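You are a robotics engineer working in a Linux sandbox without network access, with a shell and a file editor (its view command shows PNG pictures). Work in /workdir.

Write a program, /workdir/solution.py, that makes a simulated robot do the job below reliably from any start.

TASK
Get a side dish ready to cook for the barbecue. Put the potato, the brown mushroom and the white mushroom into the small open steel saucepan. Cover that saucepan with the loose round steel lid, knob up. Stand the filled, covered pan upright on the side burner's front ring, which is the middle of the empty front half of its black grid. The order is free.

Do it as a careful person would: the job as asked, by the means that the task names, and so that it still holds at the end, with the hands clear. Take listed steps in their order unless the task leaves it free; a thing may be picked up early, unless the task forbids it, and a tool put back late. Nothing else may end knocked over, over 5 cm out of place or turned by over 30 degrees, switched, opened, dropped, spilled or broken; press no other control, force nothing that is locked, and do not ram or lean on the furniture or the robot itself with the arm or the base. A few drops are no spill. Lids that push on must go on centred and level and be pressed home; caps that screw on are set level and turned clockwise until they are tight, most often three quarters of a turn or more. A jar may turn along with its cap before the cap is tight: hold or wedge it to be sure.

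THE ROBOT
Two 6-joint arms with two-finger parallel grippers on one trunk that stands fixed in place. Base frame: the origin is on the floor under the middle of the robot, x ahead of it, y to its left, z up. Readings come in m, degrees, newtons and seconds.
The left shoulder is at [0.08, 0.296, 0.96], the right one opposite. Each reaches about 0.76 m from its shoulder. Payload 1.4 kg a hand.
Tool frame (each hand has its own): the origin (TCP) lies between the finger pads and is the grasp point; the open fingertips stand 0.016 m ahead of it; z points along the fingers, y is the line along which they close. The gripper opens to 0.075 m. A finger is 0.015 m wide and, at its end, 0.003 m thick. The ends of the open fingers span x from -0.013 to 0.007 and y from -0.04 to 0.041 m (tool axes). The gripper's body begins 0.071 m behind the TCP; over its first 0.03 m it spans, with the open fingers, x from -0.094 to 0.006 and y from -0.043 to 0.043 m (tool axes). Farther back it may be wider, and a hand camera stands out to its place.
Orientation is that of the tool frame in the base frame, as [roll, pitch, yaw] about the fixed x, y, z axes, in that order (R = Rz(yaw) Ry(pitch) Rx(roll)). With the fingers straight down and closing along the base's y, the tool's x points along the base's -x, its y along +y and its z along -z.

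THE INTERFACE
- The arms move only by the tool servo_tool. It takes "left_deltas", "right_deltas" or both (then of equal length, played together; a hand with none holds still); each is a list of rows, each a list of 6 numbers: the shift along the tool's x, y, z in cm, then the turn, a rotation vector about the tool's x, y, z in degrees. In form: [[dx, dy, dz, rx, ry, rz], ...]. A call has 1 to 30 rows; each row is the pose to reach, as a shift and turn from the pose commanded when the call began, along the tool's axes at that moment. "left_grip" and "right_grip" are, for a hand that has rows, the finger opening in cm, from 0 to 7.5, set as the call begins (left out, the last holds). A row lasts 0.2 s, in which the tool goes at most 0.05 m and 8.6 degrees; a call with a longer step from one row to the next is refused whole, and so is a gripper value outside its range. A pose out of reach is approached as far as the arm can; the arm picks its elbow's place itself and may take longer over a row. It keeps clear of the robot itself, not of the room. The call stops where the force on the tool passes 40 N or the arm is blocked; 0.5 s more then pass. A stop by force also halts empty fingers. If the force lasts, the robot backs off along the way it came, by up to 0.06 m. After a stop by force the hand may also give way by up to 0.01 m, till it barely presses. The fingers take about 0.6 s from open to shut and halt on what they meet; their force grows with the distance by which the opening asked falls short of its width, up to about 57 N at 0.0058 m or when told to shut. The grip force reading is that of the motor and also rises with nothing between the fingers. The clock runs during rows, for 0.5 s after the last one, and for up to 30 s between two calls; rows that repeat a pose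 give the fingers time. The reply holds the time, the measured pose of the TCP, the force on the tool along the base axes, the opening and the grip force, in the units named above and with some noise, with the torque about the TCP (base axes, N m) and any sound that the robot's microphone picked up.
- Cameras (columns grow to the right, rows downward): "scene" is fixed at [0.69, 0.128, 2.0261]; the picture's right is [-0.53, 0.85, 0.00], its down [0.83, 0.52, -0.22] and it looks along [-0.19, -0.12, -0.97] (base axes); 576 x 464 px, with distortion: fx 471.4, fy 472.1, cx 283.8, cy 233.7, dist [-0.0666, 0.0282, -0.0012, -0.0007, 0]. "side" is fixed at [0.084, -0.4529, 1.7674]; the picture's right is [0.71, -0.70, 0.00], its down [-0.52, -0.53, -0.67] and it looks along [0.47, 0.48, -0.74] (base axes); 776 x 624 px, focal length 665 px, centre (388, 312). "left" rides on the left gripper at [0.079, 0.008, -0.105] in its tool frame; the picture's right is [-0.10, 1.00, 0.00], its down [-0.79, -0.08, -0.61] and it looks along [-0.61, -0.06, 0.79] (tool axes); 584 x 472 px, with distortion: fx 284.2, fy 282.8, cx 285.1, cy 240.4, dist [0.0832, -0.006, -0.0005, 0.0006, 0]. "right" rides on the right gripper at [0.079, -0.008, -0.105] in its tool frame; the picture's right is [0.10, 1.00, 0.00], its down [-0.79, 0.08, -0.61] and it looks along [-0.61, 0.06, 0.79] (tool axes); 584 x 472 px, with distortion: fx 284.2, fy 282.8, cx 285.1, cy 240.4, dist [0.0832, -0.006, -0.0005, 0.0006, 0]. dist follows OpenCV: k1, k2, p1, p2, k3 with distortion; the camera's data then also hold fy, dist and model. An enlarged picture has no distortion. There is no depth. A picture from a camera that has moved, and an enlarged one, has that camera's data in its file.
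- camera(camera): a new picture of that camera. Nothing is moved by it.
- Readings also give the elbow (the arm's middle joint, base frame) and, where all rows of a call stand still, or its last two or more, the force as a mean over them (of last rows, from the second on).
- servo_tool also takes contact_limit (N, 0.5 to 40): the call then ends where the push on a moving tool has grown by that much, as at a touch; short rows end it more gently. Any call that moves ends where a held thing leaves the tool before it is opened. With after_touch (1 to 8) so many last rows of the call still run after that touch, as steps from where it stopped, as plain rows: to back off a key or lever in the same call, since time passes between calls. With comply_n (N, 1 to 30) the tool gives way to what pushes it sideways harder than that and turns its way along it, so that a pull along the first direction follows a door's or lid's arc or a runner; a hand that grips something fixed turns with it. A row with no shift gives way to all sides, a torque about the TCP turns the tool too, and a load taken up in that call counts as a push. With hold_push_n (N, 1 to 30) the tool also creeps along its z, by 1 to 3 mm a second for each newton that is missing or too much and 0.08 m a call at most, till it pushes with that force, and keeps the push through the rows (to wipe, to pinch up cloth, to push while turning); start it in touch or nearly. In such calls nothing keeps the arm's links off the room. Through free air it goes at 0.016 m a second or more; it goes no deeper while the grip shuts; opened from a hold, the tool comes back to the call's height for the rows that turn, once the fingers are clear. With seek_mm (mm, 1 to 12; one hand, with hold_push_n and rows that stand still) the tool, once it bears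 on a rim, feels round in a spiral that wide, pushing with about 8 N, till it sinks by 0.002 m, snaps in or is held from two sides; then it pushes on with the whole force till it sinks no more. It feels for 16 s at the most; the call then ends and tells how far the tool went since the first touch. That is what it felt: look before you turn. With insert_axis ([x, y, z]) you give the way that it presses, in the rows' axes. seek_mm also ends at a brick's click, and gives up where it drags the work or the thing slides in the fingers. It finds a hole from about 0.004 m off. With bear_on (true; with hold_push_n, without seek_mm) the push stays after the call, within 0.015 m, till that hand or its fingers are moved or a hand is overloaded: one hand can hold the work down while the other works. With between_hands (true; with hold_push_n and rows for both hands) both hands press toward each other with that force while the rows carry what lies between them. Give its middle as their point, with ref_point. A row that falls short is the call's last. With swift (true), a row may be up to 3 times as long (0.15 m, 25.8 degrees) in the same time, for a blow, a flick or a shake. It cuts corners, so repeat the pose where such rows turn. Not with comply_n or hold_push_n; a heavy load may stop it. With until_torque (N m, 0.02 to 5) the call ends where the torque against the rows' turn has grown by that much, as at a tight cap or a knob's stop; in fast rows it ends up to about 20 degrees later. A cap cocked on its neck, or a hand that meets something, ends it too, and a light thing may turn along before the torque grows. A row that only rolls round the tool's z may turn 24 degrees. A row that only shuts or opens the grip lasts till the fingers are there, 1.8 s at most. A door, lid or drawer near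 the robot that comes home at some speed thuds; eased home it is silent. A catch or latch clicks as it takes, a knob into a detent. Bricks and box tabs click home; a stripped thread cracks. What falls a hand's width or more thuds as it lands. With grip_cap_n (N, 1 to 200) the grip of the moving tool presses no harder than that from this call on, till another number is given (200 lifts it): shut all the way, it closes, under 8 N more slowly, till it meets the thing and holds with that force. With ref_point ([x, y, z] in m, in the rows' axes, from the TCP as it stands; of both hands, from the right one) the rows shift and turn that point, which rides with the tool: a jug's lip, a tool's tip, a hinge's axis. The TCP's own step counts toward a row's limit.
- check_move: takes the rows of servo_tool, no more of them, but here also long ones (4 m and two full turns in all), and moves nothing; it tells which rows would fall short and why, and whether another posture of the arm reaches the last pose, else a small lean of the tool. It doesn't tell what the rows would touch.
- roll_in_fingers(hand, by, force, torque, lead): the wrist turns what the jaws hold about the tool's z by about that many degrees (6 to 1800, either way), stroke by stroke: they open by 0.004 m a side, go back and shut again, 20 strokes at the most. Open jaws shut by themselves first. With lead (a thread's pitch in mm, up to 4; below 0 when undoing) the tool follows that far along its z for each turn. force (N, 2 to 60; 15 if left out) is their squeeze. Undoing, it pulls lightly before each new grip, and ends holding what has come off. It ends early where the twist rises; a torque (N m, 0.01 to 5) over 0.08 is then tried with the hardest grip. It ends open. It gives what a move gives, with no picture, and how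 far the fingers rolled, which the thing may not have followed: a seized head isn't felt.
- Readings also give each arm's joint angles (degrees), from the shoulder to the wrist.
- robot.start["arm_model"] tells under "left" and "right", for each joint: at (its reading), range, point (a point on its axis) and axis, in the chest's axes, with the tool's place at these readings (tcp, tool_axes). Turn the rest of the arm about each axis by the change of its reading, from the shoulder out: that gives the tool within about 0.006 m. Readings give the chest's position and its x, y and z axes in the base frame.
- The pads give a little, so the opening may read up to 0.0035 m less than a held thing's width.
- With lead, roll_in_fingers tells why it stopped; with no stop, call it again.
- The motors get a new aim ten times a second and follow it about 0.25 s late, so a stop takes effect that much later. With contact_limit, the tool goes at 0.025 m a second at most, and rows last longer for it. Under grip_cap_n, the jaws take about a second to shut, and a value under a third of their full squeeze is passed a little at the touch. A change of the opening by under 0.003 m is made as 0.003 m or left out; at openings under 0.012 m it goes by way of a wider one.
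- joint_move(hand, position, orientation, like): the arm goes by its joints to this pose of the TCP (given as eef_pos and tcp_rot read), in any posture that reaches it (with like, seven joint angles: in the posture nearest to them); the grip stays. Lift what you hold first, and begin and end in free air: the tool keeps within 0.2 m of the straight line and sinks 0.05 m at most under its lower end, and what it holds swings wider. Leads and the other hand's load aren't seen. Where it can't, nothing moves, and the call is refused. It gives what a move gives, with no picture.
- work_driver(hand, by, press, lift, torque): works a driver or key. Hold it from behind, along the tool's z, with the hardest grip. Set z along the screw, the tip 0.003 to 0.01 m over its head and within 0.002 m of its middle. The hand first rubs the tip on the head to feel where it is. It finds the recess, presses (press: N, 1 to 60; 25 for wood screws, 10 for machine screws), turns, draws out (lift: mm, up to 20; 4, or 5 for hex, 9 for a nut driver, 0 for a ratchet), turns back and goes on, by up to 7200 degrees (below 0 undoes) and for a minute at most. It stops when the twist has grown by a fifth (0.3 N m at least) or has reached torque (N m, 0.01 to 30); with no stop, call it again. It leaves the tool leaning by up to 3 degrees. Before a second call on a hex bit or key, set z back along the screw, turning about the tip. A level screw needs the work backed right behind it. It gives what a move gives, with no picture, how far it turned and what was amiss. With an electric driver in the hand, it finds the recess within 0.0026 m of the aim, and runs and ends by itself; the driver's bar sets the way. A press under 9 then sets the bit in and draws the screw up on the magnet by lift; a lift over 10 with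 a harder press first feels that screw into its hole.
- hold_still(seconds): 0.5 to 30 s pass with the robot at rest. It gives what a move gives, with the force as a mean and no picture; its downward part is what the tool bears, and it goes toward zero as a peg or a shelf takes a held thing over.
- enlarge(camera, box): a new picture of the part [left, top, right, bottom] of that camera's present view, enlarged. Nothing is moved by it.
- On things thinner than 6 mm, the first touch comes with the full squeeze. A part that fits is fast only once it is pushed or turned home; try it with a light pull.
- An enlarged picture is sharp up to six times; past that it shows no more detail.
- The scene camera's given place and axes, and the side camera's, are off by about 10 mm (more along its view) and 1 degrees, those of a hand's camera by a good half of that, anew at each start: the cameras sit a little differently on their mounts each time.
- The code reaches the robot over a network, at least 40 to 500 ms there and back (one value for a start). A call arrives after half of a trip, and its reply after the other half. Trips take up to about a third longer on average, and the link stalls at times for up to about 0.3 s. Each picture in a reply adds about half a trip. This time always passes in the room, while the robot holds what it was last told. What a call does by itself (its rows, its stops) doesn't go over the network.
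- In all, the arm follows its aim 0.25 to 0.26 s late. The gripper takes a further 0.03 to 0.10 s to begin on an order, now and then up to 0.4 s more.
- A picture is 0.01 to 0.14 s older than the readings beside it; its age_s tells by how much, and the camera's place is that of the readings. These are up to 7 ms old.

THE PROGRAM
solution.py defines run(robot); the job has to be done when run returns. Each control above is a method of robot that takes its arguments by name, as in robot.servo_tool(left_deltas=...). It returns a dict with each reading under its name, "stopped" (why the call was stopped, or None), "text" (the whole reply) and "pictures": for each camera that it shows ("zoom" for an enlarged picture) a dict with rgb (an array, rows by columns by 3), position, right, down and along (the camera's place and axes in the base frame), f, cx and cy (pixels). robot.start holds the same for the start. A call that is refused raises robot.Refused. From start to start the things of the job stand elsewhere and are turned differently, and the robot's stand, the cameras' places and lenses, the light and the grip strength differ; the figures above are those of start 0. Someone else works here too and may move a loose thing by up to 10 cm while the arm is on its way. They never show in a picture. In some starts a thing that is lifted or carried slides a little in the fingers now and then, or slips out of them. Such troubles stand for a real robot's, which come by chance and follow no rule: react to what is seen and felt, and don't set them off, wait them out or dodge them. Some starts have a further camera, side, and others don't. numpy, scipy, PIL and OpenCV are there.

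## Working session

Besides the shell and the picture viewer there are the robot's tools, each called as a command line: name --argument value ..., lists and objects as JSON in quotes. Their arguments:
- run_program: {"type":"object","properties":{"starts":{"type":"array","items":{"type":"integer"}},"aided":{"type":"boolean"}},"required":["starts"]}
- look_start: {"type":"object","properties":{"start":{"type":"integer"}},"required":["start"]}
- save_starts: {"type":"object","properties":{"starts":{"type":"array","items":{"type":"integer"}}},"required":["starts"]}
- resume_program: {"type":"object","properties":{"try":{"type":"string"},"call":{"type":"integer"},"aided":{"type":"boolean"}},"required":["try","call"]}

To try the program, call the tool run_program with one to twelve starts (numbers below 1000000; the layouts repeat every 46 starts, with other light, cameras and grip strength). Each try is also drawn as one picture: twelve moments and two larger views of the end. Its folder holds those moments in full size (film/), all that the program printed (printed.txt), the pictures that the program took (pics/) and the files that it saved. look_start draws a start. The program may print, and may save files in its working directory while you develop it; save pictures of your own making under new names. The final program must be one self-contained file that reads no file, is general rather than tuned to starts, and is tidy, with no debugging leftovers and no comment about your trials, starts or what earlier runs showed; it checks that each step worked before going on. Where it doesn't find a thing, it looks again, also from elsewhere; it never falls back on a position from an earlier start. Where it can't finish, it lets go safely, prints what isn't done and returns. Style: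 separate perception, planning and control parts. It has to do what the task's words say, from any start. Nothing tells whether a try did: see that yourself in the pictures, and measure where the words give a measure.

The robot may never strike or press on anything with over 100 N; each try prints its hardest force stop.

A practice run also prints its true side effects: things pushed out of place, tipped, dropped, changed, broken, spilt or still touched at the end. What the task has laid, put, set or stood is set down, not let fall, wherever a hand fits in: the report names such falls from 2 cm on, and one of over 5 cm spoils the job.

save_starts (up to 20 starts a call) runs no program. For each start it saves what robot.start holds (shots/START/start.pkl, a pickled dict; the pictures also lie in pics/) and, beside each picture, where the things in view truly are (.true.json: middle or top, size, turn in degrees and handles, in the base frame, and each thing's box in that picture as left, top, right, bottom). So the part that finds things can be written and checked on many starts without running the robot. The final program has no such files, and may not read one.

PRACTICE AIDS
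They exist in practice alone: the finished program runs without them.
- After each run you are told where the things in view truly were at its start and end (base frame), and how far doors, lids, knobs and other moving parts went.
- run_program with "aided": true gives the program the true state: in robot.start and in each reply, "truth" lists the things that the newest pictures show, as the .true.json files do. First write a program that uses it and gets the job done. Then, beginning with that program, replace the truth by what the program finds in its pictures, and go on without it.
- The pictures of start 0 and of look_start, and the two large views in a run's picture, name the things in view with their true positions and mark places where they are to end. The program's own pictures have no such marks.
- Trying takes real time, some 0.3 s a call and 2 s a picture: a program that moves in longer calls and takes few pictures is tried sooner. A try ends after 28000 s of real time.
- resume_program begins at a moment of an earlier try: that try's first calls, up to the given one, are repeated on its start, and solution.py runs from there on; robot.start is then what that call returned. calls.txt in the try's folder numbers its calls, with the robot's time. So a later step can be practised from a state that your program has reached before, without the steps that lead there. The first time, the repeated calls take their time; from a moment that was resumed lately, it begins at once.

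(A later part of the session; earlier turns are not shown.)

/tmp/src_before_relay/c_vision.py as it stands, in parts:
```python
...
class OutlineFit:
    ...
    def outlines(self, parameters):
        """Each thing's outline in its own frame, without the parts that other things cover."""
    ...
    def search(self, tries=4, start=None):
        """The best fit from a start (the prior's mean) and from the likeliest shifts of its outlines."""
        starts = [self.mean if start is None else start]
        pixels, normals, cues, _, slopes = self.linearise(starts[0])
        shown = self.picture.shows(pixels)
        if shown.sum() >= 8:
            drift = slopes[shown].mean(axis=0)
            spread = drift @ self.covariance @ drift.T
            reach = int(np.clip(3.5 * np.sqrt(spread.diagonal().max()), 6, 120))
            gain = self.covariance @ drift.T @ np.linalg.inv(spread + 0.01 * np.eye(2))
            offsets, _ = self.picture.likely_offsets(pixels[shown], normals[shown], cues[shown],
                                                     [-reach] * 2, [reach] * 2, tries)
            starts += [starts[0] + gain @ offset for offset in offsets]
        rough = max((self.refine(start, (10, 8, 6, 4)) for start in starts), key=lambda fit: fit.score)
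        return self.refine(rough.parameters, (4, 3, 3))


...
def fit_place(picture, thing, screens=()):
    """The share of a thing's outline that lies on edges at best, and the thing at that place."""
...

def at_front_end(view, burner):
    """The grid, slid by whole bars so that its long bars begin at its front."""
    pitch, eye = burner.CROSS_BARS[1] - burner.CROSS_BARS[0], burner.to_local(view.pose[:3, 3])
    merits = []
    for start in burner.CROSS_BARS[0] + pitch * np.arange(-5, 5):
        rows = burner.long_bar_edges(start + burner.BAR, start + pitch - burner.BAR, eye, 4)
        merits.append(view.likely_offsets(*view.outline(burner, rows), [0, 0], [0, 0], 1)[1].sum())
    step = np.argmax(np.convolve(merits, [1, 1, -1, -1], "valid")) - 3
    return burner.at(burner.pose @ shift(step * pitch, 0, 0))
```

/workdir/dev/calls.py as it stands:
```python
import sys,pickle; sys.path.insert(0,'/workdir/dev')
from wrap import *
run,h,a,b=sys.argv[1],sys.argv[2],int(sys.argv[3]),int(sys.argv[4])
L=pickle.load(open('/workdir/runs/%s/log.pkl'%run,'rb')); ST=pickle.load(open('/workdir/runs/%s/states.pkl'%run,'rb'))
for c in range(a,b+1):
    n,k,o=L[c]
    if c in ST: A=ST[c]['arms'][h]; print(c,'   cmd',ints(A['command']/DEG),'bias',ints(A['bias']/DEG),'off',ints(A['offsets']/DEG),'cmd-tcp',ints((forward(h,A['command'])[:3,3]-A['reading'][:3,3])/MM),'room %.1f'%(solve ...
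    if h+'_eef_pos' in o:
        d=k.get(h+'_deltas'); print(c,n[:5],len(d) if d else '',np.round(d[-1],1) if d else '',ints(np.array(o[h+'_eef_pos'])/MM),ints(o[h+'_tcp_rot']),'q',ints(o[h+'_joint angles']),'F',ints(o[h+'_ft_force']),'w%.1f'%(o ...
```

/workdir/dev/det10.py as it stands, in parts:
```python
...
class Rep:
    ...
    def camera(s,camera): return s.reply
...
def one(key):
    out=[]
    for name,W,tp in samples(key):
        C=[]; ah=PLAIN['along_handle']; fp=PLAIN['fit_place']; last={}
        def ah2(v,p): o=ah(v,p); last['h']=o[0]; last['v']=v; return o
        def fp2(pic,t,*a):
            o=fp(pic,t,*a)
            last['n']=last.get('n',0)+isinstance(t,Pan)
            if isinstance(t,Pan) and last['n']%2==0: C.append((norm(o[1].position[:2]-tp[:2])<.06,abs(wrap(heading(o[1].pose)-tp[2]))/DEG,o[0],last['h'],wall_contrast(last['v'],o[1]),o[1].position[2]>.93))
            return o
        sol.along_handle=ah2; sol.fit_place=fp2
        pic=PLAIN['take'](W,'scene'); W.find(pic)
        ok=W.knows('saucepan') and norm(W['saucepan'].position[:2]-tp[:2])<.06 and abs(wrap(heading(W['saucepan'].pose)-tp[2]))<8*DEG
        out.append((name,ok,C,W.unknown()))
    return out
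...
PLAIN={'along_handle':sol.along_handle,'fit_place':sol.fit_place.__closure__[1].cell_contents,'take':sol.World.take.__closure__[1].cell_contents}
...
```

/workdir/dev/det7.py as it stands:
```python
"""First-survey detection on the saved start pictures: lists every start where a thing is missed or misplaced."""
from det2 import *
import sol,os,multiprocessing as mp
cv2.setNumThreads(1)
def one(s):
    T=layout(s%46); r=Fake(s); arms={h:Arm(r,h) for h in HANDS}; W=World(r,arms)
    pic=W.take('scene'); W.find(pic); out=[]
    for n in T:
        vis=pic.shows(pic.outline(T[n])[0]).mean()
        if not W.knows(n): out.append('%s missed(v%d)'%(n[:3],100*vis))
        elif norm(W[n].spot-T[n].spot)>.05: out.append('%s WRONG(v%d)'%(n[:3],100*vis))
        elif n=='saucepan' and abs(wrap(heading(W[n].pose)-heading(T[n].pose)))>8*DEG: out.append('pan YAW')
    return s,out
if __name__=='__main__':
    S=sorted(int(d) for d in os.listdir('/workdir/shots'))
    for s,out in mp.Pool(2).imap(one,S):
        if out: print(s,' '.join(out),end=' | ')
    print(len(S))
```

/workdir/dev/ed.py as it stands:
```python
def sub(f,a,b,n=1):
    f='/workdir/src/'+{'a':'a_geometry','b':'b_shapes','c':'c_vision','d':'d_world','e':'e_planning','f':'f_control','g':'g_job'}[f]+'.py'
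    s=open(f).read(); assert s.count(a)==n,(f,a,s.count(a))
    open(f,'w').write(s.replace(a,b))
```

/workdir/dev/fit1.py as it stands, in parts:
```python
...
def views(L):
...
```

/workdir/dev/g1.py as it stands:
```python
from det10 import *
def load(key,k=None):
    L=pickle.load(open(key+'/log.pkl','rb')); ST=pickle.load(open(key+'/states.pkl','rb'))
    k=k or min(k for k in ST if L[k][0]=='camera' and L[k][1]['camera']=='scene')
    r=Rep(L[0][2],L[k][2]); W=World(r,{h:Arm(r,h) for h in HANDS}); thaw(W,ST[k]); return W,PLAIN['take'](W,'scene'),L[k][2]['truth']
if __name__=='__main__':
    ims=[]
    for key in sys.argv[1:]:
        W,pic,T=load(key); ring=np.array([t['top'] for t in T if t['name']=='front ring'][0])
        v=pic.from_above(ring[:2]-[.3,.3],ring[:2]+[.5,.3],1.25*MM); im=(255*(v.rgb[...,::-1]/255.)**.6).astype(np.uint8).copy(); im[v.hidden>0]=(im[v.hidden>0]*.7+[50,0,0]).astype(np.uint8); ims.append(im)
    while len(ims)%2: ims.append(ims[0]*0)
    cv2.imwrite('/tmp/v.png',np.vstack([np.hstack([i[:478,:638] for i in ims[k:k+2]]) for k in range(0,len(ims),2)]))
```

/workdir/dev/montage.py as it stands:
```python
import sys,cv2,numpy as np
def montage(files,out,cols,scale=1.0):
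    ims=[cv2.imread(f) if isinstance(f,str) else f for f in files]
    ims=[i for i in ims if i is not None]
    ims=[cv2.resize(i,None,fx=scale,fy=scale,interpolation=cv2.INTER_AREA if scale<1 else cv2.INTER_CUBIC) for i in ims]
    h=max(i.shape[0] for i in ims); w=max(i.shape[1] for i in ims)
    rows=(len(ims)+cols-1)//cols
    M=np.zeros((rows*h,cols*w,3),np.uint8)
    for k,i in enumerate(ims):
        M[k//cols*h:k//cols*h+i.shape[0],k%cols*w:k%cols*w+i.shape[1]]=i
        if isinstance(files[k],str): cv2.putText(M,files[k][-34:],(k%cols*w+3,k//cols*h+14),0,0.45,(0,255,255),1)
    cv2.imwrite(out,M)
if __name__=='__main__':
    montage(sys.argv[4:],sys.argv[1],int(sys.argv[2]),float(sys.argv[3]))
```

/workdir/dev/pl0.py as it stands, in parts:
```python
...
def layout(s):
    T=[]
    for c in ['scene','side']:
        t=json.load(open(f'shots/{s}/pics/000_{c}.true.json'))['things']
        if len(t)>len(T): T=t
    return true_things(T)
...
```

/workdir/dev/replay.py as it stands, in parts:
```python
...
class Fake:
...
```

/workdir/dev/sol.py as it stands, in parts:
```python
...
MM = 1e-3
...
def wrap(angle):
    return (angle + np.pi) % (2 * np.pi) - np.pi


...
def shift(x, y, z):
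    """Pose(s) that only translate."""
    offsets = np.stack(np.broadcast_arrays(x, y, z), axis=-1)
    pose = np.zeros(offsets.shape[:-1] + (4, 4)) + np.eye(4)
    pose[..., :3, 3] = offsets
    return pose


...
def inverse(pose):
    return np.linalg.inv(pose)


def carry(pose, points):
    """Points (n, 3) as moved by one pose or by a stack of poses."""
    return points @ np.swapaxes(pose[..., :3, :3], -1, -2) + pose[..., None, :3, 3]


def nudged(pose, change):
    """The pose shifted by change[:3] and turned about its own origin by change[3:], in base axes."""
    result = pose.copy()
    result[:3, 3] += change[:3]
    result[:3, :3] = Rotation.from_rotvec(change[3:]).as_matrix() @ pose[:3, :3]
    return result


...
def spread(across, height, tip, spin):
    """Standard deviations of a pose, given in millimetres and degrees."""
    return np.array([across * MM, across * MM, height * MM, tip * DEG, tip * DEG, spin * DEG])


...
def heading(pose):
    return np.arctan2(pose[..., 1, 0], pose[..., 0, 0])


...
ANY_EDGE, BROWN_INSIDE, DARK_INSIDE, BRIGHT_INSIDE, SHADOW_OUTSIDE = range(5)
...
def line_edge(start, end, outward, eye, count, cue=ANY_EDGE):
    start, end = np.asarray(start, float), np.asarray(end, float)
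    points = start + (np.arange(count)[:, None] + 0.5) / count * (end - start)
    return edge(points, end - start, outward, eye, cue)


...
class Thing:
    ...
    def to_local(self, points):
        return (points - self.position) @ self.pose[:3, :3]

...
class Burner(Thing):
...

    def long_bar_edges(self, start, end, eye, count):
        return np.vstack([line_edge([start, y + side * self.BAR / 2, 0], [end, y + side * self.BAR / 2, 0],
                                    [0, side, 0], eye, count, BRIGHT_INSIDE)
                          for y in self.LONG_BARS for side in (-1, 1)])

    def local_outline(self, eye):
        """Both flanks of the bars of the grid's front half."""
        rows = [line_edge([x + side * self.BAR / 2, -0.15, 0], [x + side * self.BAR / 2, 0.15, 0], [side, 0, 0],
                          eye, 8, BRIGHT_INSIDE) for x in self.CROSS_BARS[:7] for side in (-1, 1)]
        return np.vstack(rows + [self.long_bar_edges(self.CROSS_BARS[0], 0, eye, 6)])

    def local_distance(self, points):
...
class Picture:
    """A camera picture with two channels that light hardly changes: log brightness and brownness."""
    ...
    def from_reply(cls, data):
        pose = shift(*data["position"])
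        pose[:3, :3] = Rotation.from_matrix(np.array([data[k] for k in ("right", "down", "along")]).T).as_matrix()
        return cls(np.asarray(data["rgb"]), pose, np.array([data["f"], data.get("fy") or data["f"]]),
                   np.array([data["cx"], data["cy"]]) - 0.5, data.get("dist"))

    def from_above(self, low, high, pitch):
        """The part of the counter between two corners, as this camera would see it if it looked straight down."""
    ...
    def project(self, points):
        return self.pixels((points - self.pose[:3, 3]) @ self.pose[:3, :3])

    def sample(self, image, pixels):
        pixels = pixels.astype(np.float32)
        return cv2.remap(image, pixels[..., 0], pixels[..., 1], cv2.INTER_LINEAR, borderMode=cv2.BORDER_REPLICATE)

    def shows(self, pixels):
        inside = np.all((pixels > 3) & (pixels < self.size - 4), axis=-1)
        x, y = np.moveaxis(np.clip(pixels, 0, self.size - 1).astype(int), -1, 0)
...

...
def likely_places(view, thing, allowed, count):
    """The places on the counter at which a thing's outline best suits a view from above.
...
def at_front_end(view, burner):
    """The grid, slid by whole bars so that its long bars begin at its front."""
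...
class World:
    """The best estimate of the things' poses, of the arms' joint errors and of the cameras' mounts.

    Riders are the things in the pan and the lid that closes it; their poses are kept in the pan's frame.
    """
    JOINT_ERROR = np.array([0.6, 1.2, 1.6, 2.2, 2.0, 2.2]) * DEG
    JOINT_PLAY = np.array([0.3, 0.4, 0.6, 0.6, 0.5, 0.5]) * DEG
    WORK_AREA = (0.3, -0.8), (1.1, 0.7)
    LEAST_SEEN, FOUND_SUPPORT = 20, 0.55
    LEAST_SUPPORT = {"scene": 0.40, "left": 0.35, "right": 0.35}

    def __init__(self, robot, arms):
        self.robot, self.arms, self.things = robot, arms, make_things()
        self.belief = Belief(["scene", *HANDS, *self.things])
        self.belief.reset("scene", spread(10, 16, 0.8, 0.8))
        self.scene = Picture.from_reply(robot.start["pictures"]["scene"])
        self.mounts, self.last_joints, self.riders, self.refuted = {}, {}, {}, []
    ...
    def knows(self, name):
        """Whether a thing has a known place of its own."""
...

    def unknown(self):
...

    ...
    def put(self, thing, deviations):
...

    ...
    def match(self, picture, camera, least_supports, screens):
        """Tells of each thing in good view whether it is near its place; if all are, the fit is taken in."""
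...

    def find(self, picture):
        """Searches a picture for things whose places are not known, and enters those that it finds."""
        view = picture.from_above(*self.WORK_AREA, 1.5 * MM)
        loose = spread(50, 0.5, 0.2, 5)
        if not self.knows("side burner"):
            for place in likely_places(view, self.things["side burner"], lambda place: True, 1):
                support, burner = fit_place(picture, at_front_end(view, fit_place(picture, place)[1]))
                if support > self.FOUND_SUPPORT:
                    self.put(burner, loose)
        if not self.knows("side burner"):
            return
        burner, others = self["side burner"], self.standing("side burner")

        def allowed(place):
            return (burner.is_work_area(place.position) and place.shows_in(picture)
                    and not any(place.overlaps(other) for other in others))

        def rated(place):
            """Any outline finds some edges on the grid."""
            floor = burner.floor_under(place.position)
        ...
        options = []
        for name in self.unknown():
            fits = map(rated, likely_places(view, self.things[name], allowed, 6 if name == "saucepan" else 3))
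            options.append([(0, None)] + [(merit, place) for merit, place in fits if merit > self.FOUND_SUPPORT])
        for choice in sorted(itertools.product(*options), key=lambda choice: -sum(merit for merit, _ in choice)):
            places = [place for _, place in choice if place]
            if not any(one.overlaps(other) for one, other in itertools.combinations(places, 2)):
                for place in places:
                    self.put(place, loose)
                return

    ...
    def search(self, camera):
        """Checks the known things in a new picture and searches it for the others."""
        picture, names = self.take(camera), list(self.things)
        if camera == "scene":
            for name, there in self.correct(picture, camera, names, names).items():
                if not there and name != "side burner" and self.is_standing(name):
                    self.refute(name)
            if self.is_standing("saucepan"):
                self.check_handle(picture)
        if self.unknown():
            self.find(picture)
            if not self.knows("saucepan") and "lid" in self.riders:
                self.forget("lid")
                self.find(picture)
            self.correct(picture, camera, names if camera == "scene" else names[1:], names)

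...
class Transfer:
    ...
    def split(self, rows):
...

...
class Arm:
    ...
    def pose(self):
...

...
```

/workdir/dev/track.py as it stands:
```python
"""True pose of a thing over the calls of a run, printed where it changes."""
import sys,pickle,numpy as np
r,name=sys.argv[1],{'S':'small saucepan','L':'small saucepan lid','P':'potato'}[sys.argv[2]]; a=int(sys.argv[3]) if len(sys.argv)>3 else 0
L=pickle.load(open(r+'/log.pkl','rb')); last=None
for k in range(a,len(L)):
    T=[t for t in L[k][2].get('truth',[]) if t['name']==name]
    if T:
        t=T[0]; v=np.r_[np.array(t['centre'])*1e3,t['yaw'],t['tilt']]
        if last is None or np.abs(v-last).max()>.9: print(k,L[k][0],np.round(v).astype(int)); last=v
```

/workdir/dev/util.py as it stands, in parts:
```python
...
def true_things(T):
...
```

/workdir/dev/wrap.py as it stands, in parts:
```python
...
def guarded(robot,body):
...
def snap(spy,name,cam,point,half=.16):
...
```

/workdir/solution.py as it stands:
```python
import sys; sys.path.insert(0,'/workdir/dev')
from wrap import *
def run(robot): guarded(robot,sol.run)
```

View /tmp/v.png

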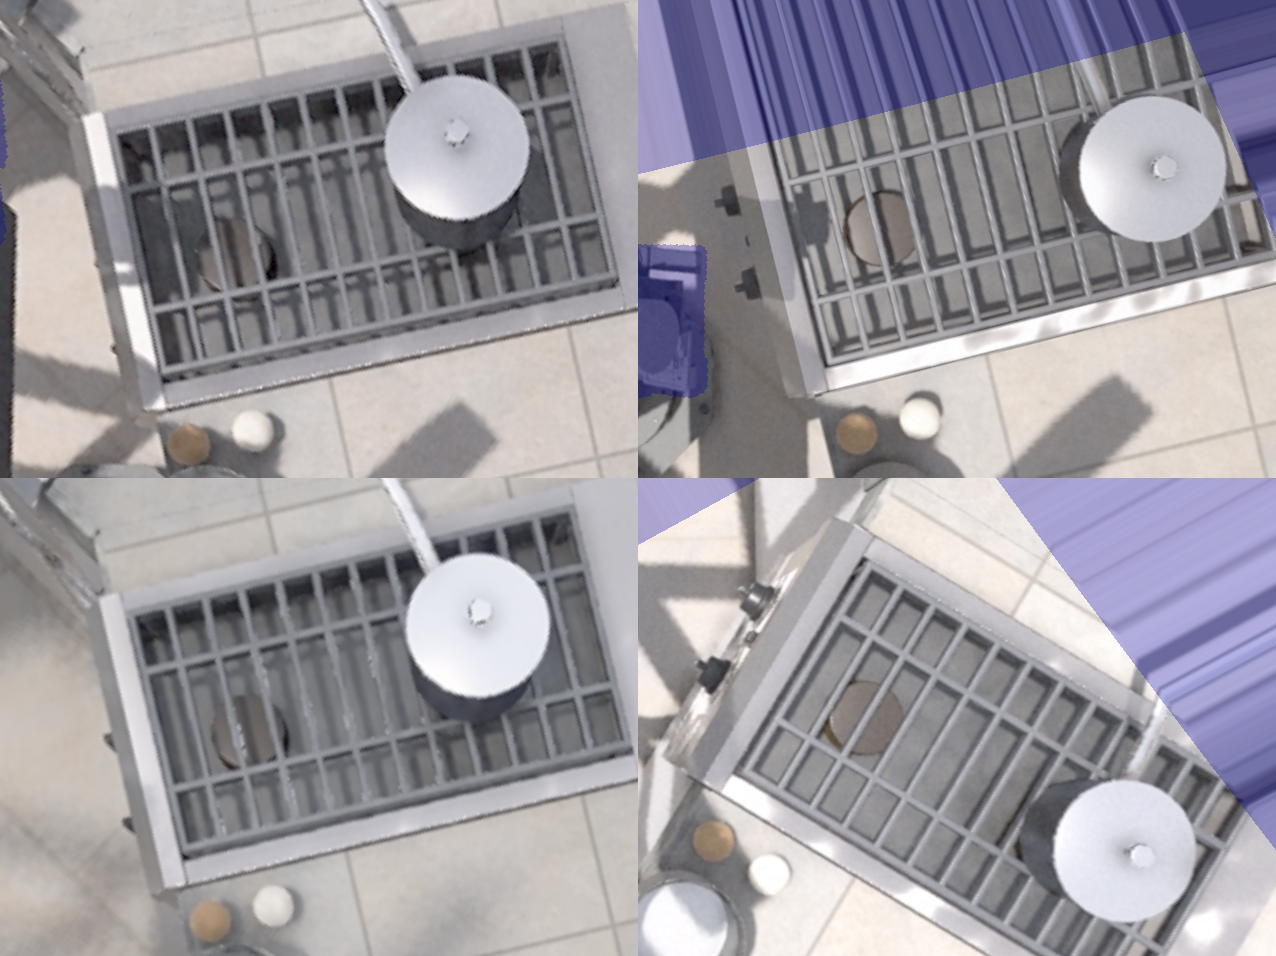

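```bash
cd /workdir && cat > dev/g2.py <<'EOF'
"""Collects overviews with the truly placed, fitted burner; saves grid-aligned top views."""
from g1 import *
def one(key):
    try:
        if isinstance(key,int):
            r=Fake(key); W=World(r,{h:Arm(r,h) for h in HANDS}); pic=PLAIN['take'](W,'scene'); true=layout(key)['side burner']
        else:
            W,pic,T=load(key); true=true_things(T)['side burner']; pic.pose=Picture.from_reply(W.robot.start['pictures']['scene']).pose
    except Exception as e: return None
    view=pic.from_above(*W.WORK_AREA,1.5*MM)
    place=likely_places(view,W.things['side burner'],lambda p:True,1)[0]; sup,b=PLAIN['fit_place'](pic,place)
    pitch=b.CROSS_BARS[1]-b.CROSS_BARS[0]; d=b.to_local(true.position); k=round(d[0]/pitch)
    old=round(b.to_local(sol.at_front_end(view,b).position)[0]/pitch)
    sup2,good=PLAIN['fit_place'](pic,b.at(b.pose@shift(k*pitch,0,0)))
    x,y=np.meshgrid(np.arange(-.6,.5,.002),np.arange(-.26,.2601,.002))
    px=pic.project(carry(good.pose,np.dstack([x,y,0*x]).reshape(-1,3))).reshape(*x.shape,2)
    return dict(key=key,k=k,old=old-k,res=(d[0]-k*pitch,d[1],wrap(heading(b.pose)-heading(true.pose))/DEG),sup=(sup,sup2),img=pic.sample(pic.channels,px),shown=pic.shows(px),eye=good.to_local(pic.pose[:3,3]))
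if __name__=='__main__':
    keys=sorted(int(d) for d in os.listdir('shots'))+[r for r in sorted(glob.glob('runs/05[4567]_*')+glob.glob('runs/069_*')+glob.glob('runs/07*_*')) if os.path.exists(r+'/states.pkl')]
    R=[o for o in mp.Pool(2).imap(one,keys) if o]; pickle.dump(R,open('/tmp/g2.pkl','wb'))
    print(len(R),'first shift',np.unique([r['k'] for r in R],return_counts=True),'old wrong',[(r['key'],r['old']) for r in R if r['old']])
    print('odd',[(r['key'],np.round(r['res'],3),np.round(r['sup'],2)) for r in R if abs(r['res'][1])>.04 or abs(r['res'][2])>4 or r['sup'][1]<.6 or abs(r['res'][0])>.02])
EOF
time OMP_NUM_THREADS=1 python3 dev/g2.py
```

```text
180 first shift (array([-2, -1,  0,  1]), array([  6,  61, 108,   5])) old wrong [(9, -1), (11, 1), (18, -1), (69, -1), (92, -1), (94, 1), (113, 1), (115, 1), (123, -1), (147, 1), (162, -1), (173, 1), ('runs/054_start11', 1), ('runs/055_start11', 1)]
odd [(1, array([ 0.02, -0.02,  1.17]), array([0.92, 0.92])), (5, array([-0.02, -0.  ,  0.59]), array([0.95, 0.93])), (11, array([ 0.02, -0.01, -0.53]), array([0.85, 0.72])), (13, array([-0.02,  0.  , -1.33]), array([0.9, 0.9])), (18, array([-0.02, -0.01,  0.01]), array([0.89, 0.89])), (19, array([0.02, 0.01, 0.26]), array([0.83, 0.83])), (27, array([-0.02,  0.  ,  0.34]), array([0.9, 0.9])), (35, array([ 0.02,  0.02, -0.52]), array([0.84, 0.86])), (95, array([0.02, 0.01, 0.25]), array([0.93, 0.93])), (113, array([ 0.02,  0.02, -0.66]), array([0.83, 0.72])), (119, array([ 0.  , -0.04, -0.45]), array([0.78, 0.78])), (123, array([-0.02,  0.01, -0.27]), array([0.83, 0.81])), (145, array([0.02, 0.01, 0.39]), array([0.81, 0.84])), (157, array([ 0.02, -0.01,  0.57]), array([0.93, 0.93])), ('runs/054_start11', array([ 0.02, -0.01, -0.52]), array([0.86, 0.72])), ('runs/054_start13',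 array([-0.02,  0.  , -1.31]), array([0.91, 0.92])), ('runs/055_start11', array([ 0.02, -0.01, -0.52]), array([0.86, 0.72])), ('runs/055_start13', array([-0.02,  0.  , -1.31]), array([0.91, 0.92])), ('runs/055_start19', array([0.02, 0.01, 0.25]), array([0.83, 0.82])), ('runs/055_start5', array([-0.02, -0.  ,  0.58]), array([0.95, 0.91])), ('runs/057_start62', array([-0.02, -0.03, -0.37]), array([0.79, 0.79]))]
real	2m15.243s
user	4m12.047s
sys	0m8.085s
```

```bash
cd /workdir && python3 - <<'EOF'
s=open('dev/g2.py').read()
s=s.replace("""true=layout(key)['side burner']""","""TT=layout(key)""").replace("""true=true_things(T)['side burner']; pic.pose=Picture.from_reply(W.robot.start['pictures']['scene']).pose""","""TT=true_things(T); W=World(W.robot,W.arms); pic=PLAIN['take'](W,'scene')""")
s=s.replace("""    view=pic.from_above""","""    true=TT['side burner']; names=[n for n in TT if n!='side burner']
    for n in names: W.put(TT[n],spread(1,1,.1,1))
    fit,slots=W.fit(pic,'scene',names,[]); cam=nudged(pic.pose,fit.parameters[:6]); true=true.at(pic.pose@inverse(cam)@true.pose)
    view=pic.from_above""")
s=s.replace("abs(r['res'][1])>.04","abs(r['res'][1])>.02").replace("abs(r['res'][0])>.02","abs(r['res'][0])>.012")
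open('dev/g2.py','w').write(s)
EOF
time OMP_NUM_THREADS=1 python3 dev/g2.py
```

```text
180 first shift (array([-2, -1,  0,  1]), array([  4,  60, 115,   1])) old wrong [(94, 1)]
odd []
real	3m5.946s
user	5m42.980s
sys	0m9.849s
```

```bash
cd /workdir && grep -E "look s G|SURVEY" runs/070_start6/dbg.txt | head -24 | cut -c1-150
```

```text
8   look s G82/160(0,0,0) S53/104(0,0,0) L79/85(0,0,0) P93/48(0,0,0) B83/48(0,0,0) W92/48(0,0,0) WEAK S
8   look s G83/160(45,11,-3) L79/85(0,0,1) P93/48(0,0,0) B83/48(0,0,-2) W92/48(0,0,-2) 
9   look s G66/7(0,0,0) S52/83(0,0,0) P91/23(0,0,0) B95/48(0,0,0) W96/48(0,0,0) WEAK S
9   look s G66/7(0,0,0) P92/23(-1,-1,0) B95/48(-2,1,0) W96/48(1,0,0) 
11 SURVEY est  pan 484,-28,920 y178 | L 181,-310,0 | P 114,-136,26 | B -43,108,26 | W 36,125,26 | ring 49,369,28
11 SURVEY true pan 497,-28,920 y-167 | M -44,110,22 top44 t0 | M 34,128,22 top44 t0 | P 115,-133,26 top53 t0 | L 183,-302,19 top39 t0 | ring -4,361,28
29   look s G69/7(0,0,0) S66/38(0,-1,0) P86/22(-2,-4,0) B95/28(0,0,0) W96/48(0,0,0) 
45   look s G84/160(0,0,0) S46/104(0,0,0) L80/86(0,0,0) B76/48(0,0,0) W90/48(0,0,0) WEAK S
45   look s G84/160(0,0,0) L80/86(0,0,0) B76/48(1,0,0) W92/48(0,0,0) 
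46   look s G69/7(0,0,1) S58/89(-1,2,3) B94/48(0,0,1) W97/48(1,0,1) 
46 SURVEY est  pan 486,-25,923 y-166 | L 185,-309,-3 | P 23,0,27 | B -41,106,23 | W 38,123,23 | ring 48,368,25
46 SURVEY true pan 497,-27,920 y-166 | M -44,109,22 top44 t0 | M 34,127,22 top44 t0 | P 18,-4,30 top57 t0 | L 183,-303,19 top39 t0 | ring -4,360,28
51   look s G75/32(0,0,0) S55/77(0,0,1) B94/48(0,0,1) W97/48(0,0,1) 
55   look s G76/32(0,0,0) S60/74(0,0,1) B94/38(0,0,1) W97/48(0,0,1) 
74   look s G70/7(0,0,0) S82/35(1,0,0) W97/48(0,0,0) 
91   look s G84/160(0,0,0) S71/104(0,-1,0) L80/85(0,0,0) W90/48(0,0,0) 
92   look s G72/7(0,0,0) S72/89(-1,0,1) W97/48(0,0,1) 
92 SURVEY est  pan 482,-25,921 y-166 | L 188,-308,-1 | P 24,-1,26 | B -5,37,50 | W 40,123,25 | ring 50,368,27
92 SURVEY true pan 497,-27,920 y-166 | M -13,41,44 top76 t25 | M 34,127,22 top44 t0 | P 18,-5,30 top57 t0 | L 183,-303,19 top39 t0 | ring -4,360,28
96   look s G77/48(0,0,0) S68/70(0,0,1) W97/48(0,0,1) 
100   look s G74/45(0,0,0) S71/70(0,0,1) W91/48(0,0,1) 
118   look s G72/7(0,0,0) S79/60(1,0,0) 
138   look s G83/160(0,0,0) S69/104(-1,-4,0) L78/85(0,0,0) 
139   look s G73/7(0,0,0) S69/89(-1,-1,1) 
```

```bash
cd /workdir && cat > dev/g3.py <<'EOF'
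import pickle,numpy as np
np.set_printoptions(precision=2,suppress=True,linewidth=170)
R=pickle.load(open('/tmp/g2.pkl','rb')); P=.56/12
from scipy.ndimage import map_coordinates as mc
def at(img,x,y): x,y=np.broadcast_arrays(x,y); return mc(img.astype(float),[(y+.26)/.002,(x+.6)/.002],order=1,mode='nearest')
def ridge(r,x,y,dx,dy,cap=.2):
    I=r['img'][...,0]; c=at(I,x,y); v=np.clip(c-np.maximum(at(I,x+dx,y+dy),at(I,x-dx,y-dy)),0,cap)/cap
    return v,at(r['shown'],x,y)>.99
def feats(r,d=.008):
    cells=np.arange(-5,15)[:,None,None]; x0=-.28+P*cells
    lo,ls=ridge(r,x0+np.linspace(.012,P-.012,5)[:,None],np.array([-.075,.075]),0,d)
    cr,cs=ridge(r,x0+np.zeros((1,1)),np.array([-.13,-.11,-.095,-.05,-.03,-.01,.01,.03,.05,.095,.11,.13])[None,None],d,0)
    m=lambda v,s:np.where(s.sum((1,2))>2,(v*s).sum((1,2))/np.maximum(s.sum((1,2)),1),np.nan)
    return m(lo,ls),m(cr,cs)
if __name__=='__main__':
    F=np.array([feats(r) for r in R])
    for k,n in enumerate(('long','cross')):
        print(n); print(np.nanpercentile(F[:,k],[0,2,10,50,90,98,100],axis=0))
EOF
python3 dev/g3.py
```

```text
long
[[0.   0.   0.   0.   0.   0.32 0.1  0.19 0.26 0.4  0.45 0.5  0.   0.   0.   0.   0.22 0.   0.   0.  ]
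 [0.   0.   0.   0.   0.   0.53 0.24 0.24 0.4  0.54 0.56 0.58 0.   0.   0.   0.   0.37 0.   0.   0.  ]
 [0.   0.   0.   0.   0.   0.74 0.53 0.63 0.61 0.67 0.69 0.78 0.26 0.   0.   0.1  0.47 0.   0.   0.  ]
 [0.   0.   0.   0.   0.01 0.91 0.9  0.94 0.9  0.9  0.9  0.93 0.59 0.   0.01 0.5  0.76 0.01 0.01 0.  ]
 [0.04 0.02 0.02 0.07 0.03 1.   1.   1.   0.99 0.99 1.   1.   0.96 0.02 0.3  0.7  1.   0.12 0.03 0.01]
 [0.2  0.2  0.15 0.18 0.07 1.   1.   1.   1.   1.   1.   1.   1.   0.1  0.4  1.   1.   0.2  0.04 0.03]
 [0.29 0.37 0.3  0.37 0.14 1.   1.   1.   1.   1.   1.   1.   1.   0.19 0.43 1.   1.   0.24 0.06 0.07]]
cross
[[0.   0.   0.   0.   0.   0.   0.   0.   0.29 0.08 0.13 0.07 0.   0.   0.   0.   0.   0.   0.   0.  ]
 [0.   0.   0.   0.   0.   0.   0.   0.   0.44 0.21 0.33 0.21 0.05 0.   0.   0.   0.   0.   0.   0.  ]
 [0.   0.   0.   0.   0.   0.   0.03 0.37 0.64 0.49 0.58 0.59 0.25 0.11 0.04 0.   0.   0.   0.   0.  ]
 [0.01 0.01 0.   0.   0.   0.14 0.69 0.82 0.92 0.94 0.97 1.   0.67 0.29 0.31 0.33 0.44 0.   0.01 0.  ]
 [0.05 0.05 0.04 0.04 0.01 1.   0.99 1.   1.   1.   1.   1.   0.9  0.5  0.47 0.48 0.98 0.   0.03 0.01]
 [0.09 0.1  0.1  0.14 0.03 1.   1.   1.   1.   1.   1.   1.   0.92 0.52 0.68 0.99 1.   0.   0.07 0.02]
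 [0.17 0.21 0.14 0.2  0.28 1.   1.   1.   1.   1.   1.   1.   0.96 0.52 0.75 1.   1.   0.12 0.12 0.02]]
```

```bash
cd /workdir && cat > /tmp/g4.py <<'EOF'
import sys; sys.path.insert(0,'/workdir/dev')
from g3 import *
F=np.array([feats(r) for r in R])[:,0]
for name,neutral,cap,filt in (('a',.25,1,[-1,-1,1,1]),('b',.25,1,[-1,-2,2,1]),('c',.25,.5,[-1,-2,2,1]),('d',.25,.5,[-1,-1,1,1]),('e',.2,.4,[-1,-1,-1,1,1,1]),('f',.25,.5,[-1,-1,-2,2,1,1])):
    f=np.minimum(np.nan_to_num(F,nan=neutral),cap)[:,:12]; h=len(filt)//2
    S=np.array([np.correlate(x,filt,'valid') for x in f]); t=5-h
    m=(S[:,t]-np.delete(S,t,1).max(1))/cap/max(filt)
    print(name,np.percentile(m,[0,1,2,5,10,50]),[R[i]['key'] for i in np.argsort(m)[:4]])
print([(r['key'],f[3:7]) for r,f in zip(R,F) if np.isnan(f[4:6]).any()])
EOF
python3 /tmp/g4.py
```

```text
a [-0.33  0.1   0.17  0.25  0.36  0.77] [69, 114, 'runs/057_start66', 55]
b [-0.35  0.14  0.28  0.4   0.52  0.82] [69, 'runs/057_start66', 24, 'runs/057_start63']
c [0.28 0.41 0.43 0.51 0.75 0.96] [69, 158, 55, 122]
d [0.13 0.28 0.32 0.47 0.58 0.95] [114, 158, 69, 55]
e [0.12 0.27 0.37 0.5  0.5  0.96] [158, 20, 102, 'runs/057_start63']
f [0.27 0.35 0.53 0.67 0.74 0.97] [69, 55, 158, 'runs/057_start63']
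[]
```

```bash
cd /workdir && PYTHONPATH=dev python3 - <<'EOF'
from ed import sub
s=open('src/c_vision.py').read()
a=s.index('def at_front_end(view, burner):')
s=s[:a]+'''def at_front_end(picture, burner):
    """The grid, slid by whole cells so that its inner long bars, which are bright ridges, begin at its front."""
    pitch, cells = burner.CROSS_BARS[1] - burner.CROSS_BARS[0], np.arange(-5, 5)
    x = burner.CROSS_BARS[0] + pitch * (cells[:, None] + np.linspace(0.26, 0.74, 5))
    y = burner.LONG_BARS[1:3] + burner.BAR * np.array([[-1], [0], [1]])
    points = np.stack(np.broadcast_arrays(x[:, :, None], y[:, None, None], 0.0), axis=-1)
    pixels = picture.project(carry(burner.pose, points.reshape(3 * len(cells), -1, 3)))
    left, middle, right = np.split(picture.sample(picture.channels[..., 0], pixels), 3)
    shown = np.all(np.split(picture.shows(pixels), 3), axis=0)
    ridges = np.where(shown, np.clip(middle - np.maximum(left, right), 0, 0.2), 0.05).mean(axis=1)
    first = cells[2 + np.argmax(np.correlate(np.minimum(ridges, 0.1), [-1, -2, 2, 1]))]
    return burner.at(burner.pose @ shift(first * pitch, 0, 0))
'''
open('src/c_vision.py','w').write(s)
sub('c','''        """The best fit from a start (the prior's mean) and from the likeliest shifts of its outlines."""
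''','''        """The best fit from a start (the prior's mean) and from the likeliest shifts of its outlines.

        The grid alone is not shifted, since it would fit as well at its next bar.
        """
''')
sub('c','''        if shown.sum() >= 8:
''','''        if shown.sum() >= 8 and not all(isinstance(thing, Burner) for thing in self.things):
''')
sub('b','''    def long_bar_edges(self, start, end, eye, count):
        return np.vstack([line_edge([start, y + side * self.BAR / 2, 0], [end, y + side * self.BAR / 2, 0],
                                    [0, side, 0], eye, count, BRIGHT_INSIDE)
                          for y in self.LONG_BARS for side in (-1, 1)])

''','')
sub('b','''        rows = [line_edge([x + side * self.BAR / 2, -0.15, 0], [x + side * self.BAR / 2, 0.15, 0], [side, 0, 0],
                          eye, 8, BRIGHT_INSIDE) for x in self.CROSS_BARS[:7] for side in (-1, 1)]
        return np.vstack(rows + [self.long_bar_edges(self.CROSS_BARS[0], 0, eye, 6)])
''','''        bars = [([x, -0.15, 0], [x, 0.15, 0], [1, 0, 0], 8) for x in self.CROSS_BARS[:7]]
        bars += [([self.CROSS_BARS[0], y, 0], [0, y, 0], [0, 1, 0], 6) for y in self.LONG_BARS]
        return np.vstack([line_edge(start + flank, end + flank, flank, eye, count, BRIGHT_INSIDE)
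                          for start, end, across, count in bars
                          for flank in np.outer([-self.BAR / 2, self.BAR / 2], across)])
''')
sub('d','''    def find(self, picture):
        """Searches a picture for things whose places are not known, and enters those that it finds."""
        view = picture.from_above(*self.WORK_AREA, 1.5 * MM)
        loose = spread(50, 0.5, 0.2, 5)
        if not self.knows("side burner"):
            for place in likely_places(view, self.things["side burner"], lambda place: True, 1):
                support, burner = fit_place(picture, at_front_end(view, fit_place(picture, place)[1]))
                if support > self.FOUND_SUPPORT:
                    self.put(burner, loose)
        if not self.knows("side burner"):
            return
        burner, others''','''    def find_burner(self, picture, camera):
        view = picture.from_above(*self.WORK_AREA, 1.5 * MM)
        for place in likely_places(view, self.things["side burner"], lambda place: True, 1):
            support, burner = fit_place(picture, at_front_end(picture, fit_place(picture, place)[1]))
            if support > self.FOUND_SUPPORT:
                self.put(burner, self.JUST_FOUND)
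                self.match(picture, camera, {"side burner": 0}, [])

    def find(self, picture):
        """Searches a picture for loose things whose places are not known, and enters those that it finds."""
        view = picture.from_above(*self.WORK_AREA, 1.5 * MM)
        burner, others''')
sub('d','self.put(place, loose)','self.put(place, self.JUST_FOUND)')
sub('d','''    WORK_AREA = (0.3, -0.8), (1.1, 0.7)
''','''    WORK_AREA, JUST_FOUND = ((0.3, -0.8), (1.1, 0.7)), spread(50, 0.5, 0.2, 5)
''')
sub('d','''        if self.unknown():
            self.find(picture)
            if not''','''        if not self.knows("side burner"):
            self.find_burner(picture, camera)
        if self.knows("side burner") and self.unknown():
            self.find(picture)
            if not''')
EOF
python3 dev/build.py; sed -i 's/pic=W.take(.scene.); W.find(pic)/pic=W.take("scene"); W.find_burner(pic,"scene"); W.find(pic)/' dev/det7.py; sed -i "s/pic=PLAIN\['take'\](W,'scene'); W.find(pic)/pic=PLAIN['take'](W,'scene'); W.knows('side burner') or W.find_burner(pic,'scene'); W.find(pic)/" dev/det10.py; sed -i 's/sol.at_front_end(view,b)/sol.at_front_end(pic,b)/' dev/g2.py; (OMP_NUM_THREADS=1 python3 dev/g2.py; OMP_NUM_THREADS=1 python3 dev/det7.py) > /tmp/bg.txt 2>&1 &
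cd /workdir; python3 dev/calls.py runs/070_start6 right 194 199; python3 dev/track.py runs/070_start6 L 190 | head -40
```

```text
190 servo_tool [ 680 -330  939  132    0]
197 servo_tool [ 676 -319  939  129    0]
221 servo_tool [ 676 -319  940  129    0]
223 servo_tool [ 645 -142  939  142    0]
246 servo_tool [ 645 -142  940  142    0]
248 servo_tool [ 642 -143  939  145    0]
275 servo_tool [ 642 -144  940  145    0]
277 servo_tool [581 -10 983 143   1]
280 servo_tool [581 -10 974 143   2]
281 servo_tool [580 -10 972 143   2]
282 servo_tool [579 -10 972 143   2]
283 servo_tool [580  -9 981 143   3]
284 camera [579  -9 981 143   3]
286 servo_tool [580  -8 967 143   3]
287 servo_tool [579  -9 961 143   3]
289 servo_tool [579 -10 961 143   3]
292 servo_tool [579  -7 953 143   3]
293 servo_tool [578  -8 945 143   2]
296 servo_tool [577  -8 941 143   1]
299 servo_tool [578  -7 940 142   0]
300 servo_tool [578  -7 939 142   0]
321 servo_tool [578  -8 939 142   0]
323 servo_tool [ 543  337 1091  146    2]
325 enlarge [ 542  337 1091  146    2]
326 servo_tool [ 545  333 1093  145    3]
327 servo_tool [ 546  336 1098  145    3]
330 servo_tool [ 547  337 1083  145    3]
331 servo_tool [ 546  336 1076  145    2]
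334 servo_tool [ 546  336 1064  145    2]
337 servo_tool [ 546  337 1060  144    2]
338 servo_tool [ 545  336 1059  144    2]
341 servo_tool [ 545  337 1059  144    2]
342 servo_tool [ 545  338 1055  144    3]Traceback (most recent call last):
  File "/workdir/dev/calls.py", line 4, in <module>
    L=pickle.load(open('/workdir/runs/%s/log.pkl'%run,'rb')); ST=pickle.load(open('/workdir/runs/%s/states.pkl'%run,'rb'))
                  ~~~~^^^^^^^^^^^^^^^^^^^^^^^^^^^^^^^^^^^^^
FileNotFoundError: [Errno 2] No such file or directory: '/workdir/runs/runs/070_start6/log.pkl'
```

```bash
cd /workdir; cat dev/calls.py; python3 - <<'EOF'
import pickle
L=pickle.load(open('runs/070_start6/log.pkl','rb'))
for k in (195,197,198,221,223,224,246,248,249,275,277):
    o=L[k][2]; print(k,L[k][0],len(L[k][1].get('right_deltas',[])),'w',o['right_gripper_width'],'f',o['right_grip_force'],o['right_eef_pos'],o['right_tcp_rot'],o['right_ft_force'],[l for l in o['text'].split('\n') if 'ound' in l or 'heard' in l or 'mic' in l])
EOF
grep -l "held thing left" runs/*/printed.txt | tr '\n' ' '; grep -c "held thing left" runs/0[3-7]*/printed.txt | grep -v ":0"; python3 dev/montage.py /tmp/v.png 3 0.7 runs/070_start6/look_196.jpg runs/070_start6/look_222.jpg runs/070_start6/look_276.jpg
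```

```text
import sys,pickle; sys.path.insert(0,'/workdir/dev')
from wrap import *
run,h,a,b=sys.argv[1],sys.argv[2],int(sys.argv[3]),int(sys.argv[4])
L=pickle.load(open('/workdir/runs/%s/log.pkl'%run,'rb')); ST=pickle.load(open('/workdir/runs/%s/states.pkl'%run,'rb'))
for c in range(a,b+1):
    n,k,o=L[c]
    if c in ST: A=ST[c]['arms'][h]; print(c,'   cmd',ints(A['command']/DEG),'bias',ints(A['bias']/DEG),'off',ints(A['offsets']/DEG),'cmd-tcp',ints((forward(h,A['command'])[:3,3]-A['reading'][:3,3])/MM),'room %.1f'%(solve_joints(h,forward(h,A['command']))[1]/MM))
    if h+'_eef_pos' in o:
        d=k.get(h+'_deltas'); print(c,n[:5],len(d) if d else '',np.round(d[-1],1) if d else '',ints(np.array(o[h+'_eef_pos'])/MM),ints(o[h+'_tcp_rot']),'q',ints(o[h+'_joint angles']),'F',ints(o[h+'_ft_force']),'w%.1f'%(o[h+'_gripper_width']/MM),o[h+'_grip_force'],(o['stopped'] or '')[:50])
195 servo_tool 1 w 0.0267 f 55.0 [0.6764, -0.3293, 0.9628] [179.8, 55.2, -162.3] [-2.3, -0.4, 0.3] []
197 servo_tool 26 w 0.0 f 39.2 [0.6766, -0.2609, 1.0167] [-179.8, 57.8, -162.8] [-0.5, -0.1, 0.2] []
198 joint_move 0 w 0.0 f 39.0 [0.6823, -0.2611, 1.0242] [-178.8, 59.8, -161.9] [-3.0, -0.2, -1.9] []
221 servo_tool 1 w 0.027 f 54.6 [0.672, -0.3182, 0.9647] [175.5, 55.7, 147.6] [-5.0, 0.1, 0.0] []
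223 servo_tool 25 w 0.0 f 39.1 [0.6198, -0.0837, 1.0031] [173.7, 56.8, 161.1] [-0.5, -1.0, -1.3] []
224 joint_move 0 w 0.0 f 39.2 [0.6242, -0.083, 1.011] [171.9, 58.0, 159.2] [-7.0, -5.6, -4.4] []
246 servo_tool 1 w 0.027 f 54.8 [0.6418, -0.1394, 0.964] [174.8, 55.6, 158.6] [-6.5, -1.5, -0.4] []
248 servo_tool 17 w 0.0 f 43.1 [0.6268, -0.1115, 1.0325] [171.3, 59.4, 164.7] [-0.9, -0.7, 0.3] []
249 joint_move 0 w 0.0 f 42.1 [0.6314, -0.1112, 1.04] [169.1, 60.7, 162.5] [1.4, 0.8, -1.1] []
275 servo_tool 1 w 0.027 f 55.3 [0.6384, -0.141, 0.9641] [175.8, 56.0, 177.6] [-0.6, 0.7, 0.9] []
277 servo_tool 15 w 0.0267 f 55.0 [0.5749, -0.0033, 1.0091] [173.4, 57.0, 174.3] [-3.1, -2.9, -1.4] []
runs/013_start1/printed.txt runs/032_start1/printed.txt runs/037_start1/printed.txt runs/038_start1/printed.txt runs/049_start22/printed.txt runs/054_start2/printed.txt runs/054_start25/printed.txt runs/055_start14/printed.txt runs/057_start62/printed.txt runs/057_start64/printed.txt runs/057_start67/printed.txt runs/057_start74/printed.txt runs/070_start6/printed.txt runs/032_start1/printed.txt:2
runs/037_start1/printed.txt:5
runs/038_start1/printed.txt:3
runs/049_start22/printed.txt:1
runs/054_start2/printed.txt:1
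runs/054_start25/printed.txt:1
runs/055_start14/printed.txt:1
runs/057_start62/printed.txt:1
runs/057_start64/printed.txt:1
runs/057_start67/printed.txt:1
runs/057_start74/printed.txt:2
runs/070_start6/printed.txt:3
```

View /tmp/v.png

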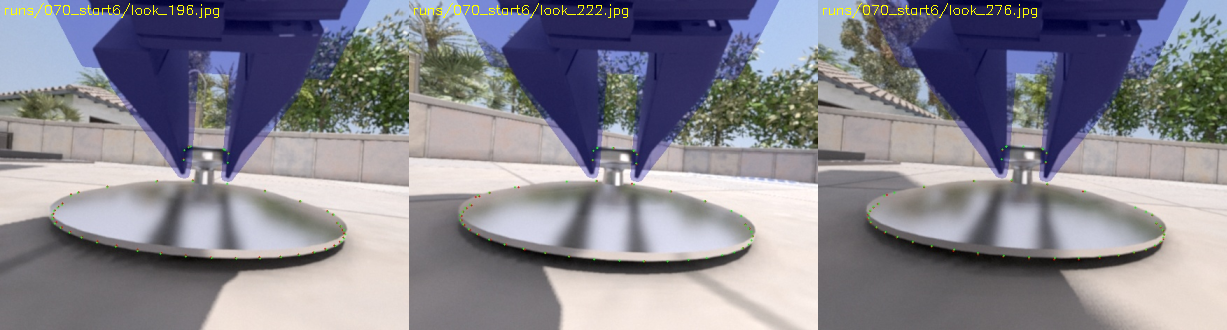

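```bash
cd /workdir; for r in 049_start22 054_start2 054_start25 055_start14 057_start62 057_start64 057_start67 057_start74; do echo $r: $(grep -E "PLAN|held thing|SLIDE" runs/$r/printed.txt | awk '{ if ($2=="STOP") printf "[SLIP %s] ",$1; else if ($2=="PLAN") printf "%s%s ",$3,$4 }'); done; cat dev/slides.py | head -30; cat /tmp/bg.txt
```

```text
049_start22: rP rB lW [SLIP 128] rL rL lS
054_start2: lP lB lW [SLIP 131] rL lS
054_start25: rP rB [SLIP 92] lW rL rL lS
055_start14: lP rB [SLIP 81] lW rL rL lS
057_start62: rP lW rB [SLIP 130] rL lS
057_start64: rP lW [SLIP 75] rB rL rL lS
057_start67: lP lB lW rL rL rL lS [SLIP 381]
057_start74: rP rB lW [SLIP 125] rL [SLIP 166] rL lS
import sys,pickle; sys.path.insert(0,'/workdir/dev')
from sol import *
def pose(o,h):
    T=shift(*o[h+'_eef_pos']); T[:3,:3]=Rotation.from_euler('xyz',o[h+'_tcp_rot'],degrees=True).as_matrix(); return T
for r in sys.argv[1:]:
    L=pickle.load(open(r+'/log.pkl','rb')); ST=pickle.load(open(r+'/states.pkl','rb')); out={}
    for k in sorted(ST):
        for h,A in ST[k]['arms'].items():
            if A['load']:
                T=forward(h,A['joints']+A['offsets']); est=(T@A['grip'])[:3,3]
                nm={'lid':'small saucepan lid','saucepan':'small saucepan','potato':'potato'}.get(A['load'],'mushroom')
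                c=[t for t in L[k][2].get('truth',[]) if t['name']==nm]
                if c:
                    t=min(c,key=lambda t:norm(np.array(t['centre'])-est)); out.setdefault(A['load'],[]).append((t['tilt'],carry(inverse(T),np.array([t['centre']]))[0]*1e3))
    s=''
    for n,v in out.items():
        if n!='saucepan':
            tl=np.array([x[0] for x in v]); p=np.array([x[1] for x in v])
            s+=' | %s t%d>%d>%d d%s'%(n[0].upper(),tl[0],tl[min(1,len(tl)-1)],tl[-1],','.join('%d'%x for x in (p[-1]-p[0])))
    print(r[5:].replace('start',''),s)
```

```bash
cd /workdir; cat > dev/t_lid.py <<'EOF'
import sys; sys.path.insert(0,'/workdir/dev')
from wrap import *
def body(robot):
    L=pickle.load(open('/workdir/runs/070_start6/log.pkl','rb'))
    k=dict(L[195][1]); k['grip_cap_n']=25.; o=robot.servo_tool(**k); print('grip',o['right_gripper_width'],o['right_grip_force'])
    for cam,h in(('side',.07),):
        if cam in L[0][2]['pictures']: robot.start=L[0][2]; snap(robot,'knob',cam,np.array([.68,-.33,.955]),h)
    snap(robot,'knob','scene',np.array([.68,-.33,.955]),.08)
    o=robot.servo_tool(**L[197][1]); print(o['right_gripper_width'],o['right_grip_force'],o['right_eef_pos'],[t['centre'] for t in robot.camera(camera='scene')['truth'] if 'lid' in t['name']])
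def run(robot):
    robot.start['pictures']=pickle.load(open('/workdir/runs/070_start6/log.pkl','rb'))[0][2]['pictures']; guarded(robot,body)
EOF
cp dev/t_lid.py solution.py; sed -n '192,199p' runs/070_start6/calls.txt | cut -c1-150
```

```text
192 430.3 s servo_tool
193 431.8 s servo_tool
194 431.9 s camera
195 433.5 s servo_tool
196 433.7 s camera
197 439.8 s servo_tool
198 440.7 s joint_move
199 442.8 s hold_still
```

resume_program --try "070_start6" --call 194 --aided true

```text
start 6: the program ran to its end; ended at 438 s after 5 calls; force stops 0; side effects: none; picture: runs/071_start6/film.png
truly, at the start (base frame, m): mushroom middle [0.453, 0.082, 0.942], turned -45.0 degrees; small saucepan middle [0.406, -0.049, 0.986], turned -167.0 degrees; mushroom middle [0.531, 0.1, 0.942], turned -45.0 degrees; potato middle [0.612, -0.161, 0.946], turned -120.0 degrees; small saucepan lid middle [0.68, -0.33, 0.939], turned 132.0 degrees; front ring top [0.493, 0.333, 0.948], turned -77.0 degrees; side burner igniter button middle [0.319, 0.318, 0.828], slid to -0.0 (shut 0.0, open 0.005); front ring knob middle [0.292, 0.375, 0.761], turned to 0.0 degrees (shut 0.0, open 180.0); rear ring knob middle [0.32, 0.254, 0.766], turned to 0.0 degrees (shut 0.0, open 180.0); pan support middle [0.661, 0.382, 0.911], turned -77.0 degrees
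truly, at the end (base frame, m): mushroom middle [0.507, 0.366, 0.973], turned 13.0 degrees; small saucepan middle [0.45, 0.323, 1.014], turned -166.0 degrees; mushroom middle [0.5, 0.328, 0.998], turned -34.0 degrees; potato middle [0.56, 0.342, 0.978], turned -132.0 degrees; small saucepan lid middle [0.677, -0.325, 0.939], turned 130.0 degrees; front ring top [0.493, 0.333, 0.948], turned -77.0 degrees; side burner igniter button middle [0.319, 0.318, 0.828], slid to -0.0 (shut 0.0, open 0.005); rear ring knob middle [0.32, 0.254, 0.766], turned to 0.0 degrees (shut 0.0, open 180.0); front ring knob middle [0.292, 0.375, 0.761], turned to 0.0 degrees (shut 0.0, open 180.0); pan support middle [0.661, 0.382, 0.911], turned -77.0 degrees
truly, parts that move: side burner igniter button slides from 0 (shut) to 5 (open) mm: -0 at the start, -0 to -0 on the way, -0 at the end; front ring knob turns from 0 (shut) to 180 (open) degrees: 0 at the start, 0 to 0 on the way, 0 at the end; rear ring knob turns from 0 (shut) to 180 (open) degrees: 0 at the start, 0 to 0 on the way, 0 at the end; side burner drip tray slides from 0 (shut) to 360 (open) mm: 0 at the start, 0 to 0 on the way, 0 at the end
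grip 0.027 26.5
4 STOP stopped in row 9 (right hand): the held thing left the tool; the commanded pose is now the measured one
0.0 19.8 [0.6777, -0.2711, 1.0144] [[0.677, -0.325, 0.939]]
cpu 0 clock 438.0 calls 6
```

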